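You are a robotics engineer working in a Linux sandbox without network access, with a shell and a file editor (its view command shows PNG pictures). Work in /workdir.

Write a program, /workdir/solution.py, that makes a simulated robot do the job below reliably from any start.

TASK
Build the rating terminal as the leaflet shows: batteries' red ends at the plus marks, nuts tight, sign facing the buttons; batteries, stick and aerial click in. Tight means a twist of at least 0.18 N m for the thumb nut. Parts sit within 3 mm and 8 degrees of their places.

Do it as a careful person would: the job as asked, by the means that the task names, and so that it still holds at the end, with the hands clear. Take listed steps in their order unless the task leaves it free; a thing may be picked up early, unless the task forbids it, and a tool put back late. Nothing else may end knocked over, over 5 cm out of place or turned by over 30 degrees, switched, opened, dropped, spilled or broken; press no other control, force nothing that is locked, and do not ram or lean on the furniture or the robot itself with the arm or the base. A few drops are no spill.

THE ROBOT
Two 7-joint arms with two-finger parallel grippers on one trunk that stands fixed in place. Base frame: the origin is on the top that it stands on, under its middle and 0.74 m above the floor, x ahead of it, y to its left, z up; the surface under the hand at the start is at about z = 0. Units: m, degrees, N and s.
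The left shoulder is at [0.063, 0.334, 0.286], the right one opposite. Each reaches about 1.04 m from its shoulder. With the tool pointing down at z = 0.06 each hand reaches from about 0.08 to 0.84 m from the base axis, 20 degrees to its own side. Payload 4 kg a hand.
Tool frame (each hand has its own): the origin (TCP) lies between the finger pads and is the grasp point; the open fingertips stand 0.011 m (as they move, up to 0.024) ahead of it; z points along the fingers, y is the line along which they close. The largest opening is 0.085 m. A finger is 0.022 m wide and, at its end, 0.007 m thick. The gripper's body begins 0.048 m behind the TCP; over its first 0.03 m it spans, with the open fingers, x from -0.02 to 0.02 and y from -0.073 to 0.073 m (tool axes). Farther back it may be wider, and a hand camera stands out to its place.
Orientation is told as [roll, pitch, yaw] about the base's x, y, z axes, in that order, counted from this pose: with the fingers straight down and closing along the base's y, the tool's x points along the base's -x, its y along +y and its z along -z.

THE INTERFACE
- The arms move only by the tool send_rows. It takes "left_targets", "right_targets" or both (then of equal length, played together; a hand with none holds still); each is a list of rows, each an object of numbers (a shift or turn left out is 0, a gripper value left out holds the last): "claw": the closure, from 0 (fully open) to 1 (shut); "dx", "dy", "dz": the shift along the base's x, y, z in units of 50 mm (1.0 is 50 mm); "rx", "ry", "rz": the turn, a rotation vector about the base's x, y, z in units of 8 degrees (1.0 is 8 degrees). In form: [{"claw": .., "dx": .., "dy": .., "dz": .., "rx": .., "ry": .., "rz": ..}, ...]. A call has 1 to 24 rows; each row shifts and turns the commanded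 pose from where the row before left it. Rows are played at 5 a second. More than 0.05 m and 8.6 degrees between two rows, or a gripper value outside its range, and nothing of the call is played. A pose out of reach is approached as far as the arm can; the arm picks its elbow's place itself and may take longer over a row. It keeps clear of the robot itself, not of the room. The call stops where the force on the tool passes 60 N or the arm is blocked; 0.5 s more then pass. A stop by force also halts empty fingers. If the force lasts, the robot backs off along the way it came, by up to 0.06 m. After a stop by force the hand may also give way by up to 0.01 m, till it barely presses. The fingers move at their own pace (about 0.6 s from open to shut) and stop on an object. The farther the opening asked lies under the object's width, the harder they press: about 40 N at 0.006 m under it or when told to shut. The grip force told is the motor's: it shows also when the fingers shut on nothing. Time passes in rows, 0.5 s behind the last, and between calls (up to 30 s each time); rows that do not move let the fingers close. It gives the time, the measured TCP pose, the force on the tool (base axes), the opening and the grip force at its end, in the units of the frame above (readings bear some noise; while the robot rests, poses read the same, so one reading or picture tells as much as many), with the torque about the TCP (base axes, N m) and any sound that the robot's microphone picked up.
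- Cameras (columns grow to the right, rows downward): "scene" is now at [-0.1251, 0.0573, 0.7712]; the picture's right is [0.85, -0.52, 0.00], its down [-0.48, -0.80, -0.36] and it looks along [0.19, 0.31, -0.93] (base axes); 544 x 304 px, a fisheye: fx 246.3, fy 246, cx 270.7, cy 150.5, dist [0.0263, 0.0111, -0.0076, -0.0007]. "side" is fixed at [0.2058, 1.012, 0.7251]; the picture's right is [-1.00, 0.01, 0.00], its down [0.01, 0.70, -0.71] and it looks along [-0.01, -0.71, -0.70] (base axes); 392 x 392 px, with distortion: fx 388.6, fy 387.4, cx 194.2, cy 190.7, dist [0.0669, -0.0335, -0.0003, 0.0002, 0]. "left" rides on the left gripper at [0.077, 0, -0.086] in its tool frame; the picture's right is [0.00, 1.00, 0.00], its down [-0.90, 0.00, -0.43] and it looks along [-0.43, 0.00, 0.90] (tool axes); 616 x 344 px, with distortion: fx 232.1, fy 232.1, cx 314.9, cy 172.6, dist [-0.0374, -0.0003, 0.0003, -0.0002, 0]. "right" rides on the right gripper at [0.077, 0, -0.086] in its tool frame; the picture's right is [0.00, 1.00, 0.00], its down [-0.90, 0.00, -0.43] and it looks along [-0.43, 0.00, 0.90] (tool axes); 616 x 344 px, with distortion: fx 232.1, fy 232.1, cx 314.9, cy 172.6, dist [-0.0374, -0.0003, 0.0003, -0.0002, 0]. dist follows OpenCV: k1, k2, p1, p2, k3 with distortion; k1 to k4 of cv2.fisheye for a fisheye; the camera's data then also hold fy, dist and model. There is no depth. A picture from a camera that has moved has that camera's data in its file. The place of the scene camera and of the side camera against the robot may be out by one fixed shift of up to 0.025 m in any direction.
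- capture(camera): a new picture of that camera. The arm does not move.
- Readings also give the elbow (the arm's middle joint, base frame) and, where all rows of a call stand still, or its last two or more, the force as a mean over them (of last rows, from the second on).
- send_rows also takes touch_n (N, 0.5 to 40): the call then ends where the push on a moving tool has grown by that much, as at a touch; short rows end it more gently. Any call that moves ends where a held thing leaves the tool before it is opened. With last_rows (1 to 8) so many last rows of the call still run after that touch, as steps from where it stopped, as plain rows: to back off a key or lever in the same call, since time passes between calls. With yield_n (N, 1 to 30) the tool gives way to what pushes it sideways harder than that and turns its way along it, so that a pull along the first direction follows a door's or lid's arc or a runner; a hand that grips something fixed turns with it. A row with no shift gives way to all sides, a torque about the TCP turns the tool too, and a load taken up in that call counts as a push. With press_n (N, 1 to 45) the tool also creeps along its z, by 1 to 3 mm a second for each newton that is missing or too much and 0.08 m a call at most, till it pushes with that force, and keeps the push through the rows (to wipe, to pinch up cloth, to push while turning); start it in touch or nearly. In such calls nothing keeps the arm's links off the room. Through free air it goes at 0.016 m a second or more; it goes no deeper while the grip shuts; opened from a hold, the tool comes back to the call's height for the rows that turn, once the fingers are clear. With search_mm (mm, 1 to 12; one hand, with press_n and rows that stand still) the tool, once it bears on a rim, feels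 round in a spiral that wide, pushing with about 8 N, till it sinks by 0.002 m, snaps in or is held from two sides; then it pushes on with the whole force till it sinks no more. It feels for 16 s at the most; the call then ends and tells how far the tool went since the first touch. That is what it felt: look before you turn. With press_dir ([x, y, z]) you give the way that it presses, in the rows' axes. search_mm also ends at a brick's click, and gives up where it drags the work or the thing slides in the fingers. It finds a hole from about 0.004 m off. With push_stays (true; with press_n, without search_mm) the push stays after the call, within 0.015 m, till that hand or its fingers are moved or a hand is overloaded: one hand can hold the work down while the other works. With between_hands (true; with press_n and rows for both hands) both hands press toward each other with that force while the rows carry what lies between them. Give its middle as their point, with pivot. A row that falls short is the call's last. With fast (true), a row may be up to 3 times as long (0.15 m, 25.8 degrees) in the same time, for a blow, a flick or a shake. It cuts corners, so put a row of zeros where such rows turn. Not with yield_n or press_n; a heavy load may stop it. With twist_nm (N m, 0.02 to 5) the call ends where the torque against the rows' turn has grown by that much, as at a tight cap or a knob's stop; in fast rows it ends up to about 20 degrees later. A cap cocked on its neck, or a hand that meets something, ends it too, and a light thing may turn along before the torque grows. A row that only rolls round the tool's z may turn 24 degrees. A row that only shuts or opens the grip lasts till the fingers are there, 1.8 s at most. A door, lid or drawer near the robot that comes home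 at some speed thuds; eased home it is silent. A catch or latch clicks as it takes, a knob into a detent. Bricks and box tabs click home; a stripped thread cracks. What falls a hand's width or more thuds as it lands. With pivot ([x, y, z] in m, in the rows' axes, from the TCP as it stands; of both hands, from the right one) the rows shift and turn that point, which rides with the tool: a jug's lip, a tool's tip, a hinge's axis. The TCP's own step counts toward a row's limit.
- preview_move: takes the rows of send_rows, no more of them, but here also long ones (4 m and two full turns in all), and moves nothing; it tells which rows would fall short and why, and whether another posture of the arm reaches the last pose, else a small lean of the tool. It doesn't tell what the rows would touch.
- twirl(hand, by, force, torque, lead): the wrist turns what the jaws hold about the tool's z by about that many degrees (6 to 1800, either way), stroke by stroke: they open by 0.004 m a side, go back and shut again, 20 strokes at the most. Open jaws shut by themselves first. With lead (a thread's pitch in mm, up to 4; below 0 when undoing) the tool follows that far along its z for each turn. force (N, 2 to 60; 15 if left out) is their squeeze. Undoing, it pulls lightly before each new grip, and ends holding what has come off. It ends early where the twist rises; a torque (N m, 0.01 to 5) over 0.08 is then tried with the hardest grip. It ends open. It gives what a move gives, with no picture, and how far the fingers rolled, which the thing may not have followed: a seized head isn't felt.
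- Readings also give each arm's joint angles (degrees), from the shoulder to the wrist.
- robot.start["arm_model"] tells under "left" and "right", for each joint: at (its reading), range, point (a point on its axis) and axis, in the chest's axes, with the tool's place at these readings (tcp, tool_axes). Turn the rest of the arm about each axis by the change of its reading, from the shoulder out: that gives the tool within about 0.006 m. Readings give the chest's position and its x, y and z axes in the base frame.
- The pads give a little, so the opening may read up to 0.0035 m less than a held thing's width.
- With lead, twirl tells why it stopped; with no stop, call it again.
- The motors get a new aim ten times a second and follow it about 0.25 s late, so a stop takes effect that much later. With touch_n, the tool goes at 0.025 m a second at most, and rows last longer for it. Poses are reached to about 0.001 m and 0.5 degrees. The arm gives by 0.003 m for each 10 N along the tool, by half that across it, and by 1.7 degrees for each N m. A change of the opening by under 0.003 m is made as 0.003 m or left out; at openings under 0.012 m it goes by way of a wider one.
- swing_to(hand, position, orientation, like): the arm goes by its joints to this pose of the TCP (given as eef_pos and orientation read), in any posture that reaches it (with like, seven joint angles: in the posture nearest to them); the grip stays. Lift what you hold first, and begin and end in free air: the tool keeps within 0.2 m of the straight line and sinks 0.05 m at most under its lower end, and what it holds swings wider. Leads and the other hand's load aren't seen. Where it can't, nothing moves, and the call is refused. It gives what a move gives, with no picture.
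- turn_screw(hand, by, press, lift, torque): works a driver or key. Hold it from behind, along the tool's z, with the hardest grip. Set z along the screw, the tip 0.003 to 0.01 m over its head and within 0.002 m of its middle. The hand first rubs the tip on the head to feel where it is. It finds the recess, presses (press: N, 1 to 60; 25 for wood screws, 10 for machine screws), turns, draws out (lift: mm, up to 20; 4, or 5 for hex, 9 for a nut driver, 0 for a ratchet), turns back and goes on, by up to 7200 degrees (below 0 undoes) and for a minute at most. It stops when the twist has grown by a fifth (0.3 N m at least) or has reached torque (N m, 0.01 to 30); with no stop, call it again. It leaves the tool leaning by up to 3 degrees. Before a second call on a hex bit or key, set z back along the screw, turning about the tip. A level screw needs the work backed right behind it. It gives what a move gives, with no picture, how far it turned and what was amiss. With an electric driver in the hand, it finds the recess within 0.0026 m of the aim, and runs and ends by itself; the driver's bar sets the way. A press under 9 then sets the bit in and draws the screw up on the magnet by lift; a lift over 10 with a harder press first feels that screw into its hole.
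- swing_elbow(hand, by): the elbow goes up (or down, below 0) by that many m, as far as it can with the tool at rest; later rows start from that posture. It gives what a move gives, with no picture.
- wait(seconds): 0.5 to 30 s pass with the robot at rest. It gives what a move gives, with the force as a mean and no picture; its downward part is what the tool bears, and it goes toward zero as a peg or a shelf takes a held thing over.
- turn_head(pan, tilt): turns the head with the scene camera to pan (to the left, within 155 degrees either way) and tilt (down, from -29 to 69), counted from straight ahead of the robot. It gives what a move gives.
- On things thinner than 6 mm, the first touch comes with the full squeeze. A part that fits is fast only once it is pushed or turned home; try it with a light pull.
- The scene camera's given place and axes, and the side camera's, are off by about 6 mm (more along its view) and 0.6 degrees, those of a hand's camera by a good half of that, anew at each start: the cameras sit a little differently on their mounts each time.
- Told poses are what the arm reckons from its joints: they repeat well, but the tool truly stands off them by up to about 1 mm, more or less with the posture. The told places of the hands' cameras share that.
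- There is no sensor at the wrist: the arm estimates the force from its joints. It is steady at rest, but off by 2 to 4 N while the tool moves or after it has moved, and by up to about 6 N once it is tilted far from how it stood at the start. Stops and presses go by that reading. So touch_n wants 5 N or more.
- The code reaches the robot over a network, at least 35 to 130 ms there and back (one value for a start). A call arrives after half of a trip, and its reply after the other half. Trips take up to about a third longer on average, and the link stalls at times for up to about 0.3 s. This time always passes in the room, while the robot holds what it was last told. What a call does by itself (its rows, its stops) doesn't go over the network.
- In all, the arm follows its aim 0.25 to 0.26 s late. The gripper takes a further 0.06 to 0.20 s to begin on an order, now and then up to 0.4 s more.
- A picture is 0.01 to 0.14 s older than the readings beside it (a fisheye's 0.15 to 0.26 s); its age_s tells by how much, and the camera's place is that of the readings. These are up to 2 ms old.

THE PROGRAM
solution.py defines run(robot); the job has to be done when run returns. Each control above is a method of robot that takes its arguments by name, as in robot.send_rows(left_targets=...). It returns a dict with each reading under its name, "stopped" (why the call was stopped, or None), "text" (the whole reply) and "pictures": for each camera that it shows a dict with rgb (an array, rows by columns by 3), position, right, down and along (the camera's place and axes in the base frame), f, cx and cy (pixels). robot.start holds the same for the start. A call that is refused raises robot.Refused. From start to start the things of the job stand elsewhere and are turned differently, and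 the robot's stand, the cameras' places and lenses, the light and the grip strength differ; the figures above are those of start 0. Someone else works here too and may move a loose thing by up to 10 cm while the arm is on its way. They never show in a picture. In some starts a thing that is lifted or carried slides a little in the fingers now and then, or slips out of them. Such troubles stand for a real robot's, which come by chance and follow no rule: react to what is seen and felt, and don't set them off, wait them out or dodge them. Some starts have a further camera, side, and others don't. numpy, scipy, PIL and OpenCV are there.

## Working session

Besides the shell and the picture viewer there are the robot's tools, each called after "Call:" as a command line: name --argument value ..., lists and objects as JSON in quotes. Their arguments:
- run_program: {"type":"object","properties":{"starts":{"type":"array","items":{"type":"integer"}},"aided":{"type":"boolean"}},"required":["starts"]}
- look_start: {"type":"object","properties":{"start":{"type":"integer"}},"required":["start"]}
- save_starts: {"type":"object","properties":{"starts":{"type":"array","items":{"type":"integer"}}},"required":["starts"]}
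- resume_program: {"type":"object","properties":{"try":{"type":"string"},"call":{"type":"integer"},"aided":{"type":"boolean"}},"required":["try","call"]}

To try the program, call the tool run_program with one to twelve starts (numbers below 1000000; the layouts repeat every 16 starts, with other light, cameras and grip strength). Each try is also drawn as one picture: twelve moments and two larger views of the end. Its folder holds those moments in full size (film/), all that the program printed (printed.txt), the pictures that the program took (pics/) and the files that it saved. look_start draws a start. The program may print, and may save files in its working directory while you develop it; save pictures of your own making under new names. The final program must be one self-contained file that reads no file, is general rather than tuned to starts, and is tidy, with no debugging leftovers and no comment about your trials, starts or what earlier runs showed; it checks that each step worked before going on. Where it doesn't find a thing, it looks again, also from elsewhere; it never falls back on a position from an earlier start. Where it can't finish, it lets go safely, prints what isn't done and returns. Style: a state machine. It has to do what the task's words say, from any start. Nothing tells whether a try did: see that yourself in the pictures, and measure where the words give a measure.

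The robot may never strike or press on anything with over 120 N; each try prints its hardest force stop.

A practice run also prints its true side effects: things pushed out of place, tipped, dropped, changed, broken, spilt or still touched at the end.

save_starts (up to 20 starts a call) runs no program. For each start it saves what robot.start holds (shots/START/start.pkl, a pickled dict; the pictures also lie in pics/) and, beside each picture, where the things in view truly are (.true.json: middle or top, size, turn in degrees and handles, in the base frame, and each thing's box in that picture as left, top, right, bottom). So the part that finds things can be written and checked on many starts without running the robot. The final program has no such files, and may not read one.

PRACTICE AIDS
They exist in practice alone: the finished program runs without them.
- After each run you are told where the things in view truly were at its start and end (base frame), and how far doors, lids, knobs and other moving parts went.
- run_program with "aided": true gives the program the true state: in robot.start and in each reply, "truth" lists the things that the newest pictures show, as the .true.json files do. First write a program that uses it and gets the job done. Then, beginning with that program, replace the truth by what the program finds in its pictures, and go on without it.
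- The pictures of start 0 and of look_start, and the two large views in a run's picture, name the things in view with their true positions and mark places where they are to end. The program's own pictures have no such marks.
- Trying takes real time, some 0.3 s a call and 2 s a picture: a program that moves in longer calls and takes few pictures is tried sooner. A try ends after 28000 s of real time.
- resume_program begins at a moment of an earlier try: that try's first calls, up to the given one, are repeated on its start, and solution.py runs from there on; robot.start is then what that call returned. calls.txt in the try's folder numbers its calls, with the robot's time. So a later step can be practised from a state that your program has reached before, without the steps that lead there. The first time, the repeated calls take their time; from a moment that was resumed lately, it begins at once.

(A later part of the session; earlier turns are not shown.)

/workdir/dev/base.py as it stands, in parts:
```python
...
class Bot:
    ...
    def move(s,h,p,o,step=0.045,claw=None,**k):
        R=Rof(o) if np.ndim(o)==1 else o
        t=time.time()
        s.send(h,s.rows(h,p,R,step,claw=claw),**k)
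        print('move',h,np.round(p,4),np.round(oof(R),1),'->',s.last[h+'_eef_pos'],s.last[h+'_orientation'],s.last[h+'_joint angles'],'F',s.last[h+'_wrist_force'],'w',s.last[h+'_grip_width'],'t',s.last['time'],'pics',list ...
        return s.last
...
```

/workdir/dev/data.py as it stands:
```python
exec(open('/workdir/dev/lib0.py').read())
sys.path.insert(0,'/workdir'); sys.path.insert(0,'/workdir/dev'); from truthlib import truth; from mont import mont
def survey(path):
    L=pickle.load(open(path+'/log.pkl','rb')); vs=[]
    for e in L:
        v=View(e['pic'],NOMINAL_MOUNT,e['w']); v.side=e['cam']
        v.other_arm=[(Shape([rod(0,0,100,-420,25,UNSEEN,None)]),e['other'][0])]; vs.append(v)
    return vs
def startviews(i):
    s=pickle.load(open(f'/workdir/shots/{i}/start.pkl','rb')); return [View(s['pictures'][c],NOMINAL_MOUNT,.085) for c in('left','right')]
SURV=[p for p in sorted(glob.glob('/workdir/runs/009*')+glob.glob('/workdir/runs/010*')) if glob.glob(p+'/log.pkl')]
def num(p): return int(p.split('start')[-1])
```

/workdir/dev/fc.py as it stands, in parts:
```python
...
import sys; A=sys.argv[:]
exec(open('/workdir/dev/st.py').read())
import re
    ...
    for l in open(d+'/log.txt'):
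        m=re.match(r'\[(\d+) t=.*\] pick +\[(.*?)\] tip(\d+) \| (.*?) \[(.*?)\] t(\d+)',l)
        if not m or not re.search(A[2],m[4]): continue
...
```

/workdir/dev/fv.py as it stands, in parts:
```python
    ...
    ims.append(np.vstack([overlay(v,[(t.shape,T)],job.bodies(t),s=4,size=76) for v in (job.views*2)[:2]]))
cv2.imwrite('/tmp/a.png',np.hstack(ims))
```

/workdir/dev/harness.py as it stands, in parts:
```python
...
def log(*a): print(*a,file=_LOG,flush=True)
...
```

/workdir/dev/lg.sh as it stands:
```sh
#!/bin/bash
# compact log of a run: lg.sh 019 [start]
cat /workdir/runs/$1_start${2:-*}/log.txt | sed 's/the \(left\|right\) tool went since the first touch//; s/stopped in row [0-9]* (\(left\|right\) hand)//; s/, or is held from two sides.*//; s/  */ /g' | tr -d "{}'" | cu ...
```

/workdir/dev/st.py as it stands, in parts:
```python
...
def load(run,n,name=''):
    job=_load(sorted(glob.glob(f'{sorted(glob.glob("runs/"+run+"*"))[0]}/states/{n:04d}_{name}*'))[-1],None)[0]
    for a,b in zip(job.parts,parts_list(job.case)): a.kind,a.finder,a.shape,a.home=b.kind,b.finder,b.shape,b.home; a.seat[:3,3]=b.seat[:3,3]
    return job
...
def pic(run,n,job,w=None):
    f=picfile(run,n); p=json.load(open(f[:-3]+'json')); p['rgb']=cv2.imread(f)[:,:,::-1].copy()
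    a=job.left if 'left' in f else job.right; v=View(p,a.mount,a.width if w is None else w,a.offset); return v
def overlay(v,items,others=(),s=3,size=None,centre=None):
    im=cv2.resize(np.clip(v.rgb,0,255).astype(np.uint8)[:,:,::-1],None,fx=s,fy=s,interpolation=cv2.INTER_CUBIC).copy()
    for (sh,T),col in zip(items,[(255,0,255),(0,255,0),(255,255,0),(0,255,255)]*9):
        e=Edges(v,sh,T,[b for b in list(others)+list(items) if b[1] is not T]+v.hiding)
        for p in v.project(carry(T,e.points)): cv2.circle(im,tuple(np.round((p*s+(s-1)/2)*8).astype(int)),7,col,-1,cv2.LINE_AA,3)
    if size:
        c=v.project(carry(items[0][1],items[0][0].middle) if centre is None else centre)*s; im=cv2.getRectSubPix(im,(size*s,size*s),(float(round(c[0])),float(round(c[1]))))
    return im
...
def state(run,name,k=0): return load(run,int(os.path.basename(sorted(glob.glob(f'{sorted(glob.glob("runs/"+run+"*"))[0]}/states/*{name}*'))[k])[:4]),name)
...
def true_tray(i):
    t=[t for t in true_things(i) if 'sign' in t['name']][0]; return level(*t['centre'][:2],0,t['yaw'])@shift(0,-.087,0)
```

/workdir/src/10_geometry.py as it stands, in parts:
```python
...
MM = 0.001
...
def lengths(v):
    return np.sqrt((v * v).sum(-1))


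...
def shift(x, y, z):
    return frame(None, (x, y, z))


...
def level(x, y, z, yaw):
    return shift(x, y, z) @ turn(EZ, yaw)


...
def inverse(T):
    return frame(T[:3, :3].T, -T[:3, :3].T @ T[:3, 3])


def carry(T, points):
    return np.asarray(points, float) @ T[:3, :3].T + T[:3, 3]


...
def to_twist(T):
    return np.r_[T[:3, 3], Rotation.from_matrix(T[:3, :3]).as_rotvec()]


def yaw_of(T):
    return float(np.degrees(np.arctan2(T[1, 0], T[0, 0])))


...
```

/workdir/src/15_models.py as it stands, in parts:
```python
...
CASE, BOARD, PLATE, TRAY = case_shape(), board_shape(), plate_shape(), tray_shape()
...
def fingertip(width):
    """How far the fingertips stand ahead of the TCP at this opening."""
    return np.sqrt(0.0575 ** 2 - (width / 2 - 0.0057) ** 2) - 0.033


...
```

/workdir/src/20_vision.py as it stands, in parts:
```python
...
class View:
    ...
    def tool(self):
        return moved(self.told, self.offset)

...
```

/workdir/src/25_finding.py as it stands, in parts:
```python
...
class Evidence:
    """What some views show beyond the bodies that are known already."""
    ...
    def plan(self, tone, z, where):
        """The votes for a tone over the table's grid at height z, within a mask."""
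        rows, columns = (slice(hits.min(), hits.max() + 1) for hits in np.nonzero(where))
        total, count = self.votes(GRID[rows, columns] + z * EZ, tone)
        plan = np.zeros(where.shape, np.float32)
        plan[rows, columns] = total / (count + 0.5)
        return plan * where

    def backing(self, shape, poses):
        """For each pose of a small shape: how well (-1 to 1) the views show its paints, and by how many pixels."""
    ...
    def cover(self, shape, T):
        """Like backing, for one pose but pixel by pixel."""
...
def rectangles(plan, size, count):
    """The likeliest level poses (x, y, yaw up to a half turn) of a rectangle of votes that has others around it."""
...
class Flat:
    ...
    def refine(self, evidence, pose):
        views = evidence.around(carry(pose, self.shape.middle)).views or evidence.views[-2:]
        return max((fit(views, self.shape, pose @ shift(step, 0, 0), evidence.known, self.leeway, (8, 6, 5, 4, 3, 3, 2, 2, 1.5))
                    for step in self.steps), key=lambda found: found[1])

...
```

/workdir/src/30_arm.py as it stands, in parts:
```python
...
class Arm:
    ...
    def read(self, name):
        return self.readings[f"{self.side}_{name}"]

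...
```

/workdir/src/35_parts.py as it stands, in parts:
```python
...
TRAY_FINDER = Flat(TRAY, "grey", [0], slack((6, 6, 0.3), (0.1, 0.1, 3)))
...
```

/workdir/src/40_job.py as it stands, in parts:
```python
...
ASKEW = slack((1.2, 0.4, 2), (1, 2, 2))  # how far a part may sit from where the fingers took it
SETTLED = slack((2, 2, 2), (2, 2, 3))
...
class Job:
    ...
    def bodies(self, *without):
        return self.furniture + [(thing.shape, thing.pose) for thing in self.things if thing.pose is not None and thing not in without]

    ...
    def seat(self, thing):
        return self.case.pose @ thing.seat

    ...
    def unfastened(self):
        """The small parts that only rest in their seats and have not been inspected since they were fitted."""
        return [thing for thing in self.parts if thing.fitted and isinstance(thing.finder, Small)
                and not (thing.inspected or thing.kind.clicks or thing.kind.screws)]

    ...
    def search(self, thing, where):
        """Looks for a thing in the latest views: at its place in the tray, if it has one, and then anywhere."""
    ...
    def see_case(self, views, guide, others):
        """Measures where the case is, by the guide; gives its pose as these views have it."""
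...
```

```bash
cd /workdir; cat > dev/ip.py <<'EOF'
# in_place on the saved views that follow a release or an inspection
import sys; A=sys.argv[:]
exec(open('/workdir/dev/st.py').read())
for g in A[1:]:
  for d in sorted(glob.glob('runs/'+g)):
    run=os.path.basename(d); S=sorted(glob.glob(d+'/states/*.pkl'))
    for a,b in zip(S,S[1:]):
        if not ('release' in a or 'inspect' in a): continue
        ja=load(run,int(os.path.basename(a)[:4]),os.path.basename(a)[5:-4]); n=int(os.path.basename(b)[:4]); job=load(run,n,os.path.basename(b)[5:-4])
        ts=[job.parts[ja.parts.index(ja.part)]] if 'release' in a else [job.parts[ja.parts.index(t)] for t in ja.unfastened()]
        for t in ts:
            if t.kind.clicks or not job.views: continue
            if t.pose is None: t.pose=job.seat(t)
            try: seat=job.see_case(job.views,t.guide,job.bodies(t.guide))@t.seat
            except Setback: print(run,n,t.name,'nocase'); continue
            out=[]
            for vs in ([job.views] if len(job.views)>1 else [])+[[v] for v in job.views]:
                T,q=_refit(vs,t.shape,seat,job.bodies(t),SETTLED); dd=lengths(carry(T,t.shape.corners)-carry(seat,t.shape.corners)).max()*1e3
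                c=Evidence(vs,job.bodies(t)).cover(t.shape,seat) if isinstance(t.finder,Small) else (0,0)
                out.append(f'q{q:.2f} d{dd:.1f} c{c[0]:.2f}')
            if len(out)>1 or q<.7 or dd>2: print(run[2:].replace('_start','/'),n,a.split('_')[-1][0],t.name[:6],'ok' if t.fitted else 'NO',' | '.join(out),flush=True)
EOF
export OMP_NUM_THREADS=1 OPENBLAS_NUM_THREADS=1; python dev/ip.py '030_start[1-4]' > /tmp/b1.txt & python dev/ip.py '030_start[5-8]' 029_start12 > /tmp/b2.txt; wait; cat /tmp/b1.txt /tmp/b2.txt
```

```text
0/1 304 r red bu ok q0.64 d1.1 c0.73
0/1 332 r orange ok q0.66 d1.7 c0.87
0/2 409 r green  ok q0.69 d0.6 c0.10
0/2 421 i red bu ok q0.73 d0.9 c0.38 | q0.58 d1.2 c0.10 | q0.86 d0.6 c0.71
0/2 421 i orange NO q0.54 d0.9 c0.52 | q0.56 d1.2 c0.17 | q0.57 d1.1 c0.85
0/2 421 i yellow ok q0.72 d0.8 c0.83 | q0.71 d1.0 c0.75 | q0.68 d1.0 c0.88
0/2 421 i teal b ok q0.72 d0.7 c0.59 | q0.67 d0.7 c0.64 | q0.73 d0.6 c0.54
0/2 421 i green  ok q0.71 d0.8 c0.08 | q0.66 d1.6 c0.17 | q0.83 d0.6 c0.03
0/2 498 i orange ok q0.75 d1.4 c0.87 | q0.54 d1.1 c0.86 | q0.79 d1.3 c0.86
0/2 535 r face p NO q0.95 d5.7 c0.00 | q0.94 d5.5 c0.00 | q0.96 d5.8 c0.00
0/2 575 r face p NO q0.95 d18.3 c0.00 | q0.61 d16.6 c0.00 | q0.36 d7.6 c0.00
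0/2 611 r face p NO q0.96 d18.9 c0.00 | q0.58 d14.5 c0.00 | q0.54 d15.8 c0.00
030_start2 640 face plate nocase
0/3 283 r orange ok q0.66 d1.5 c0.80
0/3 387 i red bu ok q0.73 d0.4 c0.37 | q0.59 d0.4 c0.02 | q0.78 d0.4 c0.65
0/3 387 i orange ok q0.59 d0.8 c0.40 | q0.54 d0.7 c-0.09 | q0.73 d0.8 c0.85
0/3 387 i yellow ok q0.75 d1.6 c0.77 | q0.67 d0.5 c0.65 | q0.84 d0.6 c0.88
0/3 387 i teal b ok q0.72 d1.2 c0.70 | q0.74 d0.7 c0.67 | q0.63 d0.8 c0.71
0/3 387 i green  ok q0.68 d0.3 c0.03 | q0.67 d0.1 c0.03 | q0.55 d0.3 c0.03
0/3 414 r face p ok q0.94 d3.5 c0.00
0/3 604 r sign ok q0.88 d4.6 c-0.34
0/3 610 i sign ok q0.73 d5.8 c0.10 | q0.87 d4.3 c-0.12 | q0.65 d3.0 c0.18
0/4 284 r orange ok q0.69 d0.8 c0.83 | q0.71 d1.2 c0.81 | q0.75 d0.7 c0.84
0/4 322 r yellow ok q0.76 d0.7 c0.76 | q0.65 d1.1 c0.65 | q0.87 d0.5 c0.85
0/4 387 i red bu ok q0.82 d0.6 c0.58 | q0.76 d0.5 c0.48 | q0.89 d0.2 c0.67
0/4 387 i orange ok q0.63 d0.7 c0.83 | q0.66 d0.9 c0.80 | q0.68 d0.7 c0.83
0/4 387 i yellow ok q0.73 d1.2 c0.86 | q0.73 d1.0 c0.86 | q0.70 d0.9 c0.84
0/4 387 i teal b ok q0.58 d0.5 c0.70 | q0.62 d0.5 c0.70 | q0.45 d2.4 c0.69
0/4 387 i green  ok q0.58 d2.1 c0.04 | q0.52 d1.4 c0.03 | q0.46 d2.3 c0.06
0/4 426 r face p NO q0.97 d6.5 c0.00 | q0.94 d6.1 c0.00 | q0.97 d6.6 c0.00
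0/4 471 r face p NO q0.95 d12.4 c0.00 | q0.91 d11.9 c0.00 | q0.92 d12.7 c0.00
0/4 537 r face p NO q0.96 d10.7 c0.00 | q0.87 d10.4 c0.00 | q0.95 d10.6 c0.00
0/4 592 r face p ok q0.80 d5.1 c0.00
0/5 470 r teal b NO q0.55 d1.9 c0.22 | q0.43 d0.6 c-0.16 | q0.65 d1.4 c0.59
0/5 532 i red bu ok q0.85 d0.5 c0.76 | q0.92 d0.8 c0.78 | q0.75 d0.3 c0.71
0/5 532 i orange ok q0.74 d1.0 c0.86 | q0.72 d1.1 c0.85 | q0.68 d0.4 c0.85
0/5 532 i yellow ok q0.72 d0.9 c0.87 | q0.77 d0.6 c0.88 | q0.67 d0.7 c0.84
0/5 532 i teal b NO q0.58 d0.8 c0.21 | q0.54 d0.9 c-0.16 | q0.55 d1.2 c0.64
0/5 532 i green  ok q0.67 d0.9 c0.06 | q0.69 d0.6 c0.02 | q0.61 d0.6 c0.09
0/5 682 i teal b ok q0.68 d0.6 c0.27 | q0.66 d0.5 c-0.01 | q0.67 d0.7 c0.55
0/6 434 r red bu NO q0.38 d2.3 c-0.99 | q0.46 d1.1 c-0.98 | q0.29 d1.3 c-0.98
0/6 707 i red bu ok q0.90 d0.7 c0.74 | q0.89 d0.7 c0.68 | q0.82 d0.4 c0.84
0/6 707 i orange ok q0.79 d1.2 c0.87 | q0.75 d1.3 c0.83 | q0.82 d0.7 c0.88
0/6 707 i yellow ok q0.83 d1.3 c0.79 | q0.83 d1.1 c0.75 | q0.79 d0.4 c0.81
0/6 707 i teal b ok q0.64 d0.6 c0.28 | q0.55 d0.4 c-0.08 | q0.70 d0.4 c0.60
0/6 707 i green  ok q0.61 d1.2 c0.04 | q0.48 d0.3 c-0.00 | q0.67 d1.0 c0.06
0/6 736 r face p ok q0.95 d2.7 c0.00
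0/7 375 r orange ok q0.69 d0.8 c0.87
0/7 472 i red bu ok q0.69 d1.1 c0.39 | q0.61 d1.5 c0.24 | q0.72 d0.7 c0.70
0/7 472 i orange ok q0.52 d1.6 c0.31 | q0.43 d0.8 c-0.22 | q0.56 d0.4 c0.83
0/7 472 i yellow ok q0.67 d0.7 c0.38 | q0.57 d2.6 c-0.14 | q0.77 d0.7 c0.85
0/7 472 i teal b ok q0.65 d1.2 c0.43 | q0.63 d0.8 c0.35 | q0.62 d0.8 c0.49
0/7 472 i green  ok q0.75 d0.8 c0.03 | q0.67 d0.8 c0.08 | q0.63 d0.6 c-0.02
0/7 551 r face p ok q0.96 d5.3 c0.00
0/8 376 i red bu ok q0.75 d0.9 c0.38 | q0.62 d1.5 c0.02 | q0.84 d0.6 c0.67
0/8 376 i orange ok q0.63 d1.1 c0.36 | q0.66 d3.9 c-0.12 | q0.74 d0.8 c0.83
0/8 376 i yellow ok q0.79 d1.1 c0.77 | q0.74 d0.9 c0.71 | q0.77 d0.7 c0.82
0/8 376 i teal b ok q0.68 d0.5 c0.69 | q0.67 d0.6 c0.68 | q0.55 d0.3 c0.68
0/8 376 i green  ok q0.67 d0.4 c0.10 | q0.69 d0.4 c0.06 | q0.54 d1.5 c0.21
0/8 421 r face p NO q0.93 d3.5 c0.00 | q0.91 d3.7 c0.00 | q0.98 d3.4 c0.00
030_start8 485 face plate nocase
9/12 421 r yellow ok q0.65 d0.5 c0.84
9/12 487 r green  NO q0.54 d1.2 c0.06 | q0.54 d1.0 c0.10 | q0.44 d0.7 c0.01
9/12 517 r green  ok q0.66 d0.7 c0.01
9/12 531 i red bu ok q0.87 d0.6 c0.65 | q0.93 d0.6 c0.61 | q0.80 d0.8 c0.67
9/12 531 i orange ok q0.61 d2.3 c0.86 | q0.65 d0.7 c0.85 | q0.60 d1.4 c0.85
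9/12 531 i yellow ok q0.67 d2.6 c0.91 | q0.72 d0.7 c0.90 | q0.71 d1.4 c0.89
9/12 531 i teal b ok q0.57 d0.9 c0.50 | q0.56 d0.5 c0.41 | q0.51 d1.4 c0.56
9/12 531 i green  ok q0.60 d1.4 c0.16 | q0.32 d1.5 c0.17 | q0.67 d2.1 c0.16
9/12 561 r face p ok q0.82 d4.6 c0.00
9/12 792 r sign ok q0.87 d4.1 c-0.73
9/12 798 i sign ok q0.92 d4.4 c-0.25 | q0.91 d4.4 c-0.41 | q0.89 d0.8 c0.18
```

```bash
cd /workdir; cat > dev/ins.py <<'EOF'
# insert steps of a run: ins.py pattern run-glob
import sys,glob,re
for d in sorted(glob.glob('/workdir/runs/'+sys.argv[2])):
    L=open(d+'/log.txt').read().split('\n'); name=''; out=[]
    for i,l in enumerate(L):
        m=re.match(r'\[\d+ t=.*\] approach (.*?) *$',l)
        if m: name=m[1]
        m=re.match(r'\[(\d+) t=.*\] insert +short (.*)',l)
        if m and re.search(sys.argv[1],name):
            s0=float(m[2]); j=i+1; steps=[]
            while not L[j].startswith('[') and j<len(L)-1:
                k=re.search(r"z ([\d.-]+) F \[(.*?)\]",L[j])
                if k: steps.append((float(k[1]),'S' if 'search' in L[j] else 'P' if 'press_n' in L[j] else 'f',[round(float(x)) for x in k[2].split(',')]))
                if 'SETBACK' in L[j]: steps.append('FAIL')
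                j+=1
            e=re.search(r'short (.*)',L[j]); z=[s for s in steps if s!='FAIL']
            if e and z: base=z[-1][0]-float(e[1])
            else: base=None
            out.append(f"{m[1]} {name[:5]} "+' '.join('FAIL' if s=='FAIL' else f"{s[1]}{s[0]-(base or 0):.1f}" for s in steps))
    print(d[-10:],' | '.join(out))
EOF
python dev/ins.py 'button|board|plate|nut|stick|aerial|sign' '030_start*'
```

```text
030_start1 273 switc f-0.7 | 300 red b f4.7 | 327 orang f5.6 S-1.3 | 355 yello f5.4 S-0.8 | 383 teal  f-0.5
030_start2 245 switc f-0.8 | 274 red b f59.5 S53.6 FAIL | 287 red b f7.9 S0.7 | 315 orang f0.7 | 348 yello f-0.3 | 378 teal  f0.0 | 405 green f-0.3 | 523 face  f0.0 | 563 face  f15.9 S12.9 | 600 face  f16.1 S7.4 | 636 face  f14.2
030_start3 212 switc f-0.7 | 241 red b f0.2 | 279 orang f1.0 | 313 yello f0.2 | 344 teal  f5.1 S-0.3 | 375 green f1.0 | 410 face  f-0.7 | 439 thumb f71.4 S67.0 FAIL | 452 thumb f6.3 | 487 thumb f5.4 | 526 memor f6.7 S3.3 P-0.8 | 559 aeria f1.4 P1.1 P-2.5 | 598 sign f13.7 S-0.9
030_start4 214 switc f-1.1 | 243 red b f-0.1 | 274 orang f-0.5 | 312 yello f0.8 | 349 teal  f-0.2 | 377 green f-0.3 | 413 face  f-0.5 | 461 face  f14.2 | 527 face  f15.3 | 588 face  f-0.5 | 618 thumb f67.2 S66.8 FAIL | 634 thumb f6.2 | 673 thumb f71.5 S67.5 FAIL
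030_start5 213 switc f-0.5 | 240 red b f0.5 | 298 orang f64.3 S58.7 FAIL | 309 orang f63.0 S57.4 FAIL | 322 orang f62.0 S57.0 FAIL | 379 orang f1.5 | 411 yello f3.7 | 457 teal  f-0.1 | 510 green f3.3 | 737 face  f0.1 | 764 thumb f70.9 S66.5 FAIL | 775 thumb f70.4 S66.6 FAIL | 787 thumb f68.2 S66.6 FAIL
030_start6 395 switc f-1.2 | 422 red b f4.0 | 464 red b f68.2 S64.6 FAIL | 476 red b f68.2 S66.2 FAIL | 489 red b f67.0 S66.6 FAIL | 578 red b f0.0 | 610 orang f-0.3 | 641 yello f3.4 | 670 teal  f0.2 | 697 green f0.5 | 732 face  f-0.7 | 883 thumb f8.9 S3.0
030_start7 315 switc f-0.9 | 344 red b f0.3 | 371 orang f1.1 | 402 yello f0.6 | 431 teal  f1.9 | 462 green f1.0 | 547 face  f-0.2 | 612 thumb f70.5 S70.5 FAIL | 625 thumb f10.0 S5.3 | 667 thumb f10.0 S6.2 | 717 memor f7.2 S3.4 P-1.1 | 778 aeria f7.0 S0.1 P-1.0
030_start8 215 switc f-0.9 | 242 red b f-0.4 | 271 orang f0.2 | 298 yello f7.0 S0.2 | 326 teal  f-0.4 | 358 green f0.5 | 409 face  f-0.2 | 475 face  f13.9
```

```bash
cd /workdir; cat > dev/hb.py <<'EOF'
# held fits from the nominal hold on the captures that follow a pick: hb.py pattern run-glob...
import sys,re; A=sys.argv[:]
exec(open('/workdir/dev/st.py').read())
ims=[]
for g in A[2:]:
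  for d in sorted(glob.glob('runs/'+g)):
    run=os.path.basename(d); L=open(d+'/log.txt').read().split('\n')
    for i,l in enumerate(L):
        m=re.match(r'\[(\d+) t=.*\] pick ',l)
        if not m: continue
        job=load(run,int(m[1]),'pick'); t=job.part
        if not re.search(A[1],t.name): continue
        caps=[]
        for k in L[i+1:]:
            if re.match(r'\[\d+ t=.*\] (insert|recover|approach|release)',k): break
            c=re.search(r'fit#(\d+) held',k); w=re.search(r' w ([\d.]+) ',k)
            if w: width=float(w[1])
            if c: caps.append(int(c[1]))
        out=[]
        for n in caps:
            v=pic(run,n,job,width); H=inverse(job.move.hold.tool); pinch=v.tool@shift(0,0,fingertip(width)-6*MM)
            T,q=_refit([v],t.shape,v.tool@H,job.bodies(t),ASKEW,pinch); e=to_twist(inverse(pinch)@T@inverse(v.tool@H)@pinch)
            out.append(f'{q:.2f}[{e[0]*1e3:.1f} {e[2]*1e3:.1f} {np.degrees(e[4]):.0f}]')
            if n==caps[-1]: ims.append(overlay(v,[(t.shape,T)],job.bodies(t),s=3,size=100))
        print(run[2:].replace('_start','/'),m[1],t.name[:6],*out,flush=True)
ims+=[ims[0]*0]*(-len(ims)%6); cv2.imwrite('/tmp/a.png',np.vstack([np.hstack(ims[k:k+6]) for k in range(0,min(len(ims),18),6)]))
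EOF
python dev/hb.py nut '030_start*' 029_start12
```

```text
0/3 423 thumb  0.66[-0.1 -0.0 0] 0.96[-0.0 0.1 1] 0.88[0.0 0.1 2] 0.88[0.0 0.1 2]
0/3 471 thumb  0.88[-0.0 -0.2 2] 0.84[-0.1 -0.2 1] 0.93[-0.1 -0.2 1] 0.94[-0.1 -0.2 1]
0/4 602 thumb  0.72[0.0 0.2 1] 0.95[0.1 0.3 1] 0.93[0.1 0.3 1] 0.91[0.1 0.3 2]
0/4 657 thumb  0.69[-0.1 -0.1 0] 0.94[-0.0 0.0 1] 0.95[-0.0 0.0 1] 0.92[-0.0 0.0 1]
0/5 748 thumb  0.57[0.4 0.8 1] 0.93[0.4 0.8 1] 0.96[0.3 0.8 0] 0.96[0.3 0.8 1]
0/6 745 thumb 
0/6 760 thumb 
0/6 774 thumb 
0/6 787 thumb 
0/6 825 thumb 
0/6 867 thumb  0.32[1.1 1.8 -0] 0.93[0.2 0.5 12] 0.94[0.2 0.5 12] 0.94[0.2 0.5 12]
0/6 923 thumb 
0/6 1000 thumb 
0/6 1101 thumb 
0/7 580 thumb 
0/7 596 thumb  0.07[-0.2 -0.3 0] 0.87[-0.0 0.0 0] 0.94[-0.0 0.0 1] 0.88[0.0 0.1 1]
0/7 651 thumb  0.67[-0.4 -0.6 0] 0.93[-0.4 -0.6 0] 0.89[-0.4 -0.6 1] 0.89[-0.5 -0.8 0]
9/12 568 thumb  0.68[-0.1 0.0 -0] 0.95[-0.0 0.1 0] 0.87[-0.4 -0.8 1] 0.78[-0.4 -0.7 1]
9/12 644 thumb  0.68[-0.1 -0.1 0] 0.94[-0.0 -0.0 1] 0.91[-0.0 0.0 1] 0.89[0.0 0.1 1]
```

View /tmp/a.png

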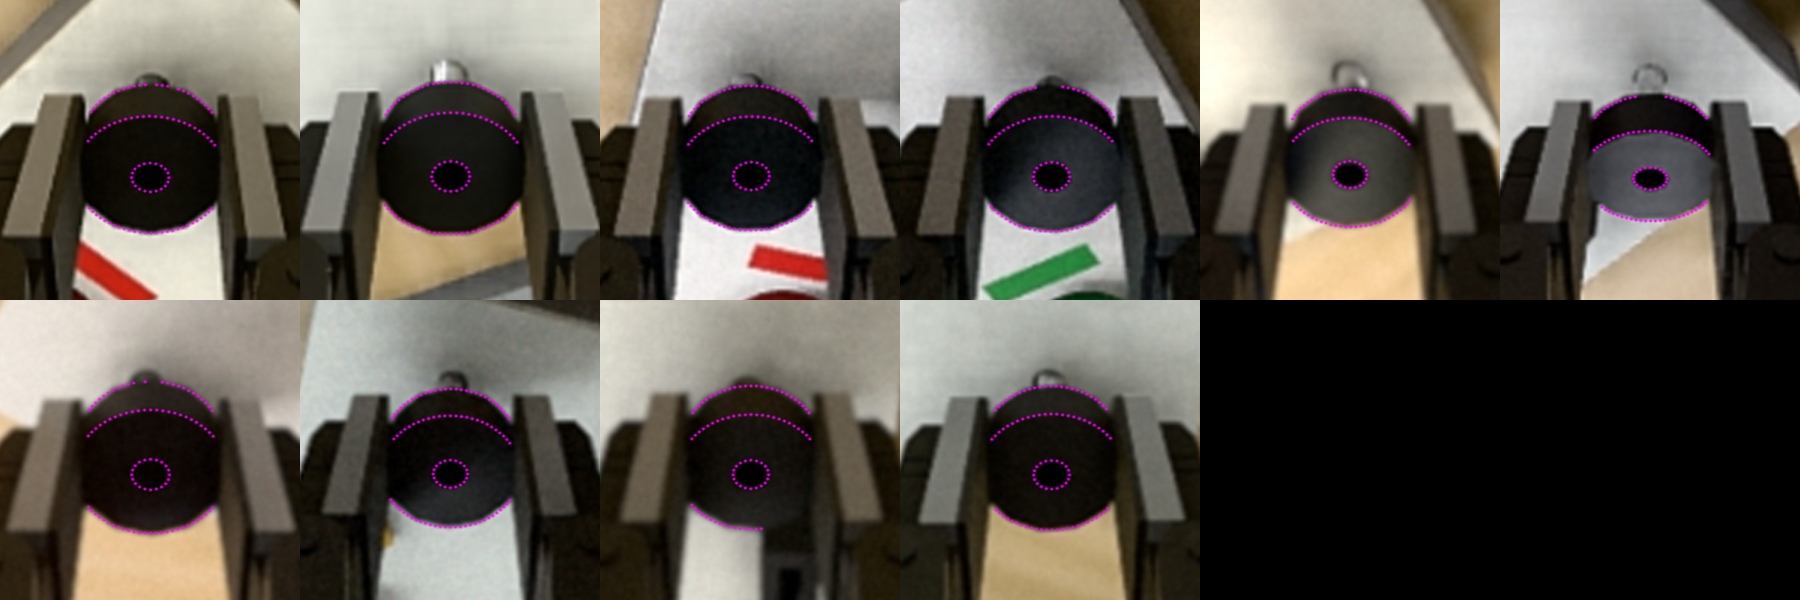

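```bash
cd /workdir; python dev/hb.py button '030_start[256]' 
```

```text
0/2 258 red bu 0.81[0.2 0.4 1] 0.92[0.2 0.3 1] 0.78[0.1 0.3 1] 0.84[-0.1 0.1 0]
0/2 299 orange 0.81[-0.2 -0.4 2] 0.83[-0.2 -0.4 2] 0.77[-0.5 -0.7 0] 0.71[-0.6 -1.1 -0]
0/2 332 yellow 0.68[0.1 0.2 0] 0.92[0.2 0.3 -0] 0.83[0.4 0.6 1] 0.78[0.3 0.5 1]
0/2 362 teal b 0.75[0.1 0.1 2] 0.79[-0.0 0.1 1] 0.85[0.0 0.1 1] 0.89[0.1 0.1 2]
0/2 389 green  0.74[0.0 -0.2 1] 0.82[-0.1 -0.2 0] 0.76[-0.0 -0.1 1] 0.82[-0.0 -0.1 1]
0/5 224 red bu 0.78[0.0 0.1 1] 0.67[-0.0 0.1 1] 0.70[-0.2 -0.6 -1] 0.62[0.0 0.2 1]
0/5 255 orange
0/5 280 orange 0.56[-0.7 -1.7 -1] 0.62[-0.3 -1.0 -1] 0.42[-0.4 -1.4 -2] 0.50[-0.2 -1.3 0]
0/5 363 orange 0.94[0.5 1.1 3] 0.97[0.5 1.1 3] 0.78[0.6 1.2 3] 0.78[0.4 0.9 2]
0/5 395 yellow 0.49[-0.0 -0.3 1] 0.71[-0.1 -0.3 0] 0.74[0.0 0.2 3] 0.88[0.1 0.1 3]
0/5 441 teal b 0.79[0.0 -0.0 -0] 0.89[0.0 0.0 -1] 0.69[0.1 0.2 0] 0.65[0.0 0.3 0]
0/5 494 green  0.75[0.4 1.0 -1] 0.83[0.5 1.2 0] 0.73[1.9 4.2 1] 0.66[1.8 4.1 1]
0/6 406 red bu 0.58[-0.4 -1.0 0] 0.74[-0.1 -0.3 3] 0.72[-0.6 -1.2 -1] 0.70[-0.3 -1.0 1]
0/6 448 red bu 0.35[0.0 -0.1 0] 0.44[-1.0 -1.7 -3] 0.37[-0.1 -0.1 -2] 0.45[-1.0 -1.7 -3]
0/6 527 red bu 0.78[-0.3 -0.7 -0] 0.95[-0.3 -0.7 -0] 0.87[-0.3 -0.7 -0]
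0/6 562 red bu 0.87[0.7 1.4 5] 0.86[0.6 1.3 4] 0.85[0.7 1.5 5] 0.84[0.8 1.4 6]
0/6 594 orange 0.72[0.0 0.2 2] 0.84[0.1 0.3 2] 0.63[-0.4 -0.6 -1] 0.62[-0.3 -0.3 -0]
0/6 625 yellow 0.71[-0.6 -1.2 1] 0.86[-0.4 -0.8 2] 0.89[-0.4 -0.7 3] 0.82[-0.4 -0.7 3]
0/6 654 teal b 0.88[0.3 0.6 2] 0.89[0.3 0.5 2] 0.65[0.3 0.7 3] 0.83[0.3 0.6 3]
0/6 681 green  0.78[0.0 0.4 -0] 0.90[0.4 0.7 1] 0.79[-0.1 -0.2 -2] 0.72[-0.2 -0.3 -2]
```

View /tmp/a.png

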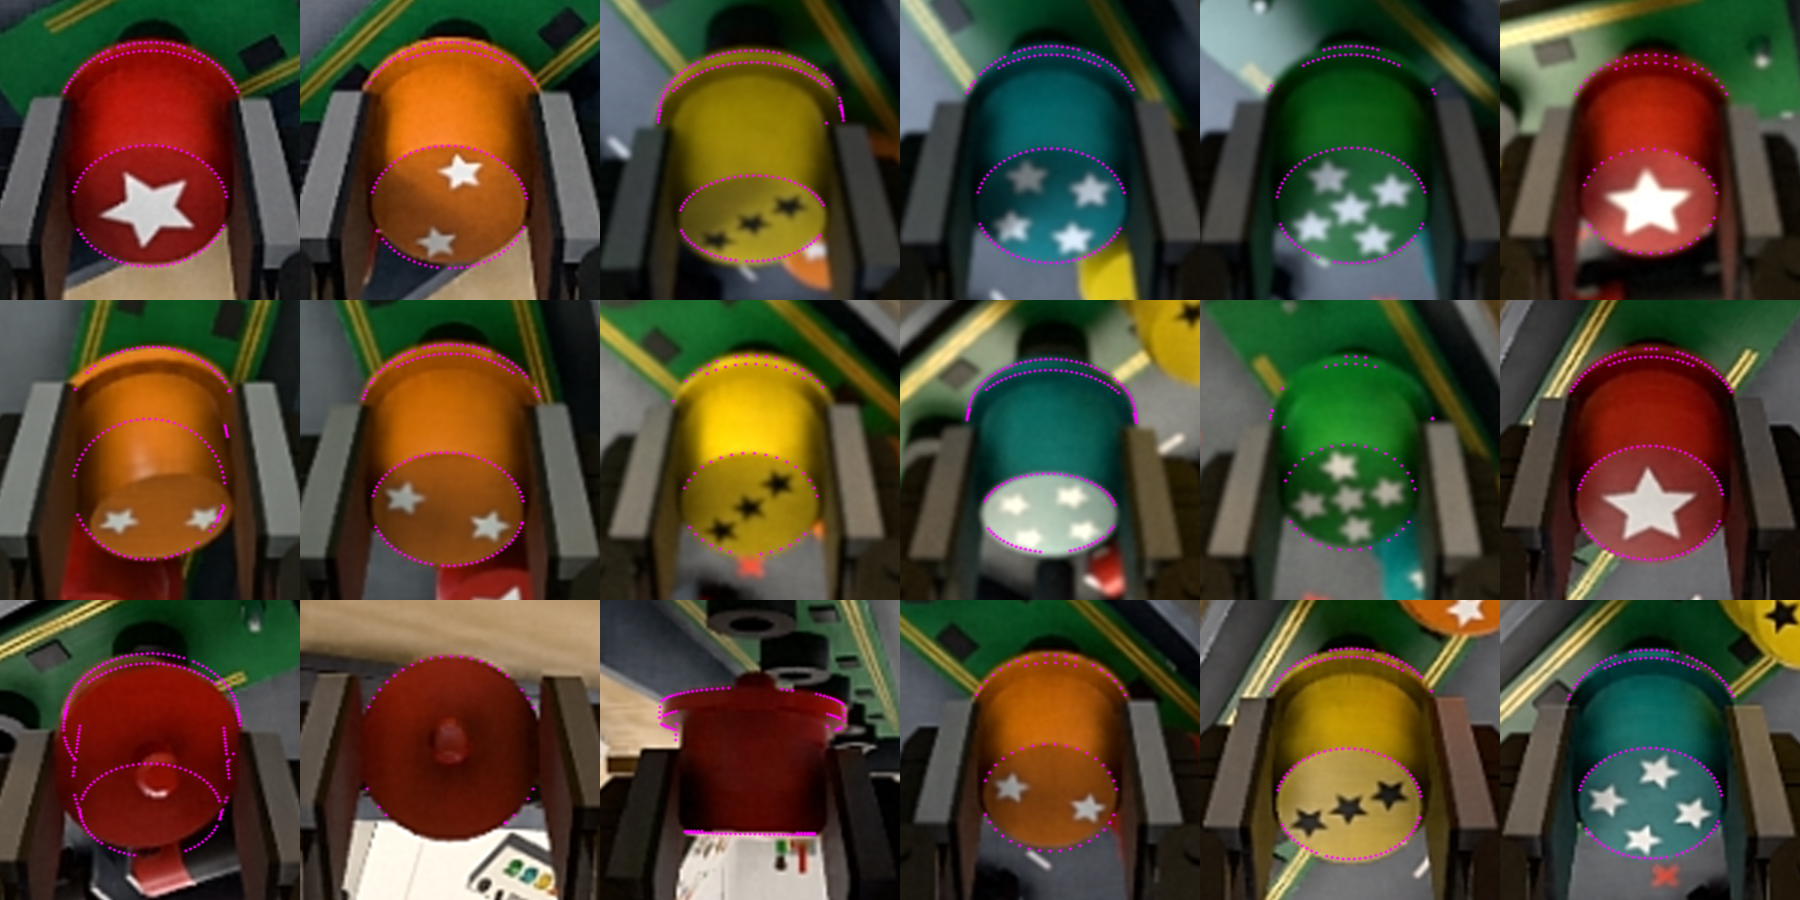

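```bash
cd /workdir; for s in "4 618" "7 612" "2 563" "2 274" "3 344"; do set -- $s; grep -A3 "^\[$2 t=.*insert" runs/030_start$1/log.txt | cut -c1-330; done; W=150 dev/lg.sh 030 4 | sed -n '/^\[61[0-9] /,$p' | grep -v held | head -50
```

```text
[618 t=766.0] insert   short 13.1
   #619 767.5 l 12 {'touch_n': 6} z 67.2 F [-1.1, 1.3, -0.6] w 0.0258 38.3 stopped in row 5 (left hand): TOUCH
   #620 784.7 l 3 {'press_n': 10, 'search_mm': 4} z 66.8 F [-7.3, -6.2, 9.7] w 0.0258 37.6 the left tool went since the first touch: [-0.0027, 0.0018, -0.0006]
  !! SETBACK the thumb nut did not go in
[612 t=752.1] insert   short 12.8
   #613 754.1 r 12 {'touch_n': 6} z 70.5 F [-1.6, -0.3, 1.9] w 0.0247 44.6 stopped in row 7 (right hand): TOUCH
   #614 771.2 r 3 {'press_n': 10, 'search_mm': 4} z 70.5 F [-1.0, -2.0, 9.1] w 0.0247 44.6 the right tool went since the first touch: [-0.0008, 0.0005, 0.0]
  !! SETBACK the thumb nut did not go in
[563 t=715.4] insert   short 21.5
   #564 717.5 r 17 {'touch_n': 6} z 77.9 F [-1.1, 0.7, -0.5] w 0.0179 41.9 stopped in row 7 (right hand): TOUCH
   #565 734.7 r 3 {'press_n': 10, 'search_mm': 4} z 74.9 F [-3.3, -0.9, 4.7] w 0.0179 42.2 the right tool went since the first touch: [-0.004, -0.0028, -0.0031]
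[565 t=734.7] release   short 12.9
[274 t=364.9] insert   short 9.9
   #275 366.7 r 10 {'touch_n': 6} z 59.5 F [-0.1, -0.8, 0.6] w 0.0277 42.0 stopped in row 6 (right hand): TOUCH
   #276 384.2 r 3 {'press_n': 10, 'search_mm': 4} z 53.6 F [-1.6, -1.5, 8.7] w 0.0277 41.9 the right tool went since the first touch: [0.0056, -0.0071, 0.0]
  !! SETBACK the red button did not go in
[344 t=430.0] insert   short 9.7
   #345 432.1 r 10 {'touch_n': 6} z 60.0 F [0.0, 2.1, 0.0] w 0.0276 32.6 stopped in row 8 (right hand): TOUCH
   #346 449.7 r 3 {'press_n': 10, 'search_mm': 4} z 54.6 F [-1.9, 0.3, 6.9] w 0.0276 33.1 the right tool went since the first touch: [0.0036, -0.0031, -0.0005]
[347 t=450.5] release   short -0.3
[618 t=766.0] insert short 13.1
 #619 767.5 l 12 touch_n: 6 z 67.2 F [-1.1, 1.3, -0.6] w 0.0258 38.3 : TOUCH
 #620 784.7 l 3 press_n: 10, search_mm: 4 z 66.8 F [-7.3, -6.2, 9.7] w 0.0258 37.6 : [-0.0027, 0.0018, -0.0006]
 !! SETBACK the thumb nut did not go in
[621 t=785.4] recover 
 #622 787.0 r wait seconds: 1 z 330.5 F [-0.5, 1.6, -0.8] w 0.0304 0.2
 fit#627 guide q=0.56 d [ 4.8 0.1 -0.1] [ 0. -0.1 -0.7]
 fit#630 guide q=0.84 d [ 0.4 11.9 -0.3] [-0. 0. 0.]
 fit#633 guide q=0.86 d [-0.2 -0.1 -0.1] [-0. 0. -0.]
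[634 t=799.2] insert short 12.8
 #635 801.2 l 12 touch_n: 6 z 67.9 F [-0.3, 0.9, -1.4] w 0.0258 37.6 : TOUCH
[635 t=801.2] tighten short 6.2
0.06 0.02 #638 twirl 900 z 0.0661 fingers rolled: 900.0 strokes: 6 [-49.4, 39.6, -57.9, 132.0, 58.1, 40.7, 144.3]
 #639 twirl 900 z 0.0641 fingers rolled: 750.0 strokes: 5 [-51.1, 41.6, -61.2, 133.3, 62.9, 42.3, 169.9]
 #640 twirl 618 z 0.062 fingers rolled: 541.0 strokes: 6 stopped: the twist at the wrist rose to the torque asked for [-22.4, 26.9, -18.5, 133.9, 26.2
-0.06 0.15 0.14 -0.01 -0.18 0.46 0.38 0.04 -0.15 #650 swing l [ 0. 10. 0. 100. 0. 70. 0.] [-34. -0. 33. -7. -6. 10. 8.] [-0.2 -0.1 -0.7]
[650 t=1003.7] approach thumb nut 
[657 t=1010.4] pick [334.72 50.05 18.38] tip0 | thumb nut [-0.7 -0. 0.6] t0 
 move left seat cost 0.0 tilt 0,0 open 38,38 [ 0.35 24.96 0.58]
 #663 1017.7 l 1  z 39.8 F [-0.4, 0.5, -1.2] w 0.0255 37.3
 fit#670 guide q=0.90 d [-0.1 -1.4 -0.1] [-0. -0.1 0.2]
 fit#672 guide q=0.90 d [-0. -0.1 -0. ] [-0. -0.1 0.1]
[673 t=1024.8] insert short 12.5
 #674 1026.0 l 12 touch_n: 6 z 71.5 F [-0.1, 0.7, -0.2] w 0.0255 38.2 : TOUCH
 #675 1034.9 l 3 press_n: 10, search_mm: 4 z 67.5 F [-0.1, -0.5, -1.5] w 0.0247 37.9 : [-0.0018, 0.0012, -0.0042] : it sank and bears again
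 !! SETBACK the thumb nut did not go in
[675 t=1034.9] recover 
 #676 1036.5 r wait seconds: 1 z 330.5 F [-0.1, 1.6, -0.9] w 0.0304 0.0
 fit#681 guide q=0.53 d [-1.8 0.8 0. ] [ 0. -0. -1.4]
 fit#685 guide q=0.36 d [1.3 2.5 0.1] [ 0. -0. -0.6]
 !! SETBACK the case is not where it was
 cpu 4
[685 t=1044.1] recover 
 #686 1047.6 r wait seconds: 1 z 330.5 F [-0.2, 1.4, -0.8] w 0.0304 0.0
[687 t=1049.7] find_case 
 !! SETBACK the case was not found
[696 t=1056.5] recover 
 #697 1058.8 r wait seconds: 1 z 330.5 F [0.0, 1.3, -0.8] w 0.0304 0.0
[697 t=1058.8] find_case 
 !! SETBACK the case was not found
[703 t=1065.7] recover 
 #704 1068.0 r wait seconds: 1 z 330.5 F [0.0, 1.3, -1.0] w 0.0304 0.0
[704 t=1068.0] find_case 
 !! SETBACK the case was not found
[710 t=1074.0] recover 
 #711 1076.3 r wait seconds: 1 z 330.5 F [-0.2, 1.3, -0.8] w 0.0304 0.1
[711 t=1076.3] find_case 
 !! SETBACK the case was not found
[717 t=1083.0] recover 
 #718 1085.3 r wait seconds: 1 z 330.5 F [-0.1, 1.2, -0.9] w 0.0304 0.0
```

```bash
cd /workdir; cat dev/pp.py; grep -n -E "^ *(67[3-9]|68[0-9]) " runs/030_start4/calls.txt | cut -c1-110; python dev/pp.py 030_start4 672 677 681 685 2>&1 | tail -2
```

```text
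# pp.py run n1 n2 ... : montage of captured pictures
import sys; A=sys.argv[:]
exec(open('/workdir/dev/st.py').read())
ims=[]
for a in A[1:]:
    if '_' in a: run=a; continue
    im=cv2.imread(picfile(run,int(a))); cv2.putText(im,a,(5,20),0,.7,(255,0,255),2); ims.append(im)
c=3 if len(ims)!=4 else 2
while len(ims)%c: ims.append(ims[0]*0)
cv2.imwrite('/tmp/a.png',np.vstack([np.hstack(ims[i:i+c]) for i in range(0,len(ims),c)]))
673:673 1024.8 s send_rows
674:674 1026.0 s send_rows
675:675 1034.9 s send_rows
676:676 1036.5 s wait
677:677 1037.8 s send_rows
678:678 1037.9 s capture
679:679 1038.7 s preview_move
680:680 1039.4 s send_rows
681:681 1039.5 s capture
682:682 1042.4 s send_rows
683:683 1043.4 s send_rows
684:684 1044.1 s send_rows
685:685 1044.2 s capture
686:686 1047.6 s wait
687:687 1049.7 s send_rows
688:688 1049.8 s preview_move
689:689 1051.6 s send_rows
  File "<string>", line 15, in picfile
ValueError: 677 is not in list
```

```bash
cd /workdir; python dev/pp.py 030_start4 672 678 681 685 2>&1 | tail -2; W=150 dev/lg.sh 030 4 | tail -3 >/dev/null; grep -E "fit#(66[0-9]|67[0-9]|68[0-9])" runs/030_start4/log.txt
```

```text
     fit#664 held q=0.68 d [ 0.2 -0.1  0. ] [ 0.  -0.1 -0. ]
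     fit#667 held q=0.63 d [-1.2  0.1 -2.5] [-0.  -0.1 -0. ]
     fit#670 held q=0.59 d [-0.1 -0.  -0.1] [-0.  0.  0.]
     fit#670 guide q=0.90 d [-0.1 -1.4 -0.1] [-0.  -0.1  0.2]
     fit#672 held q=0.57 d [-0.  0. -0.] [-0.  -0.3 -0. ]
     fit#672 guide q=0.90 d [-0.  -0.1 -0. ] [-0.  -0.1  0.1]
     fit#678 held q=0.60 d [-0.  -0.1  0. ] [0.  0.1 0. ]
     fit#681 held q=0.82 d [1.7 0.1 3.5] [-0.1  0.3  0. ]
     fit#681 guide q=0.53 d [-1.8  0.8  0. ] [ 0.  -0.  -1.4]
     fit#685 held q=0.70 d [-0.  -0.  -0.1] [ 0.  -0.1 -0. ]
     fit#685 guide q=0.36 d [1.3 2.5 0.1] [ 0.  -0.  -0.6]
```

View /tmp/a.png

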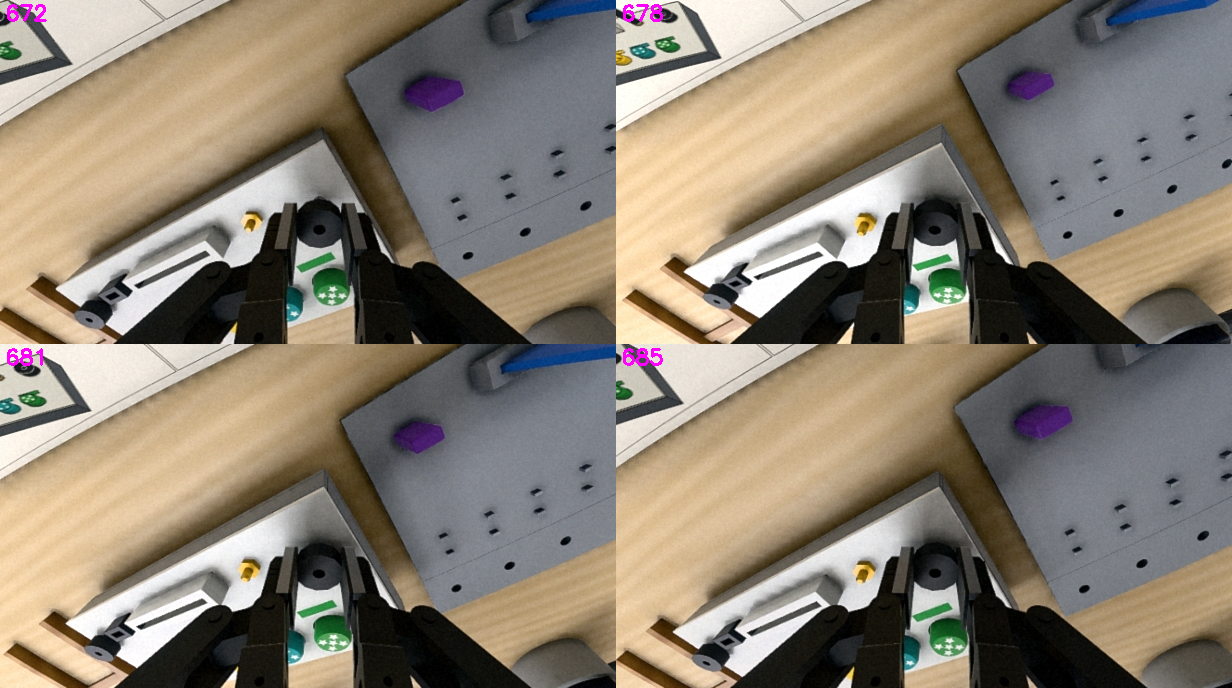

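```bash
cd /workdir; cat > dev/tb.py <<'EOF'
# tray search after calibration
import sys; A=sys.argv[:]
exec(open('/workdir/dev/st.py').read())
for g in A[1:]:
  for d in sorted(glob.glob('runs/'+g)):
    run=os.path.basename(d)
    if not glob.glob(d+'/states/*find_parts*'): continue
    try: job=state(run,'find_parts')
    except Exception as e: print(run,'old'); continue
    TT=true_tray(int(run.split('start')[1]))
    for t in job.things:
        if t is not job.case: t.pose=None
    ev=Evidence(job.views,job.bodies()); F=TRAY_FINDER; out=[]
    for spot in list(rectangles(ev.plan('grey',.01,job.table),(TRAY.hi-TRAY.lo)[:2],3))[:2]:
        for flip in (0,180):
            T,q=F.refine(ev,spot@level(0,0,0,flip)); e=inverse(TT)@T
            b=[ev.backing(t.shape,(T@t.home)[None])[0][0] for t in job.parts if t.home is not None]
            out.append(f'[{e[0,3]*1e3:.0f} {e[1,3]*1e3:.0f} {yaw_of(e):.0f}] q{q:.2f} b{np.mean(b):.2f}')
    print(run,' '.join(out),flush=True)
EOF
export OMP_NUM_THREADS=1 OPENBLAS_NUM_THREADS=1; python dev/tb.py '030_start*' > /tmp/b1.txt & python dev/tb.py '02[6-9]_start*' > /tmp/b2.txt; wait; cat /tmp/b1.txt /tmp/b2.txt
```

```text
030_start1 [1 1 -179] q0.47 b-0.90 [-0 1 0] q0.54 b0.54 [26 1 -180] q0.41 b-0.91 [26 1 1] q0.44 b-0.45
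030_start2 [2 2 -180] q0.59 b-0.92 [2 2 0] q0.67 b0.59 [34 2 180] q0.42 b-0.95 [37 2 -0] q0.35 b-0.58
030_start3 [1 3 180] q0.48 b-0.96 [1 3 -0] q0.63 b0.51 [23 3 180] q0.31 b-0.97 [22 3 -0] q0.31 b-0.37
030_start4 [0 3 -180] q0.51 b-0.94 [0 3 0] q0.67 b0.49 [23 3 -180] q0.40 b-0.96 [21 3 0] q0.44 b-0.30
030_start5 [-2 2 -180] q0.45 b-0.94 [-2 2 0] q0.67 b0.51 [22 2 -180] q0.35 b-0.95 [22 2 0] q0.30 b-0.37
030_start6 [-1 4 180] q0.45 b-0.94 [-0 4 0] q0.65 b0.54 [19 -10 90] q0.28 b-0.84 [20 -10 -90] q0.27 b-0.97
030_start7 [1 3 -179] q0.55 b-0.96 [1 3 1] q0.75 b0.32 [27 3 -179] q0.41 b-0.95 [26 3 1] q0.37 b-0.58
030_start8 [-0 3 -180] q0.57 b-0.90 [-0 3 0] q0.79 b0.43 [26 2 180] q0.39 b-0.96 [17 2 0] q0.37 b-0.24
029_start1 [4 2 -180] q0.47 b-0.88 [3 2 -1] q0.50 b0.34 [24 1 180] q0.39 b-0.86 [24 1 0] q0.38 b-0.22
029_start12 [0 2 -180] q0.55 b-0.93 [0 2 0] q0.73 b0.50 [24 2 -180] q0.40 b-0.95 [23 2 0] q0.36 b-0.39
029_start15 [2 3 -179] q0.51 b-0.96 [2 2 0] q0.64 b0.55 [27 3 -180] q0.42 b-0.94 [26 3 1] q0.40 b-0.37
029_start3 [-2 2 180] q0.47 b-0.95 [-2 2 -0] q0.58 b0.28 [21 2 179] q0.35 b-0.97 [21 2 -1] q0.36 b-0.51
```

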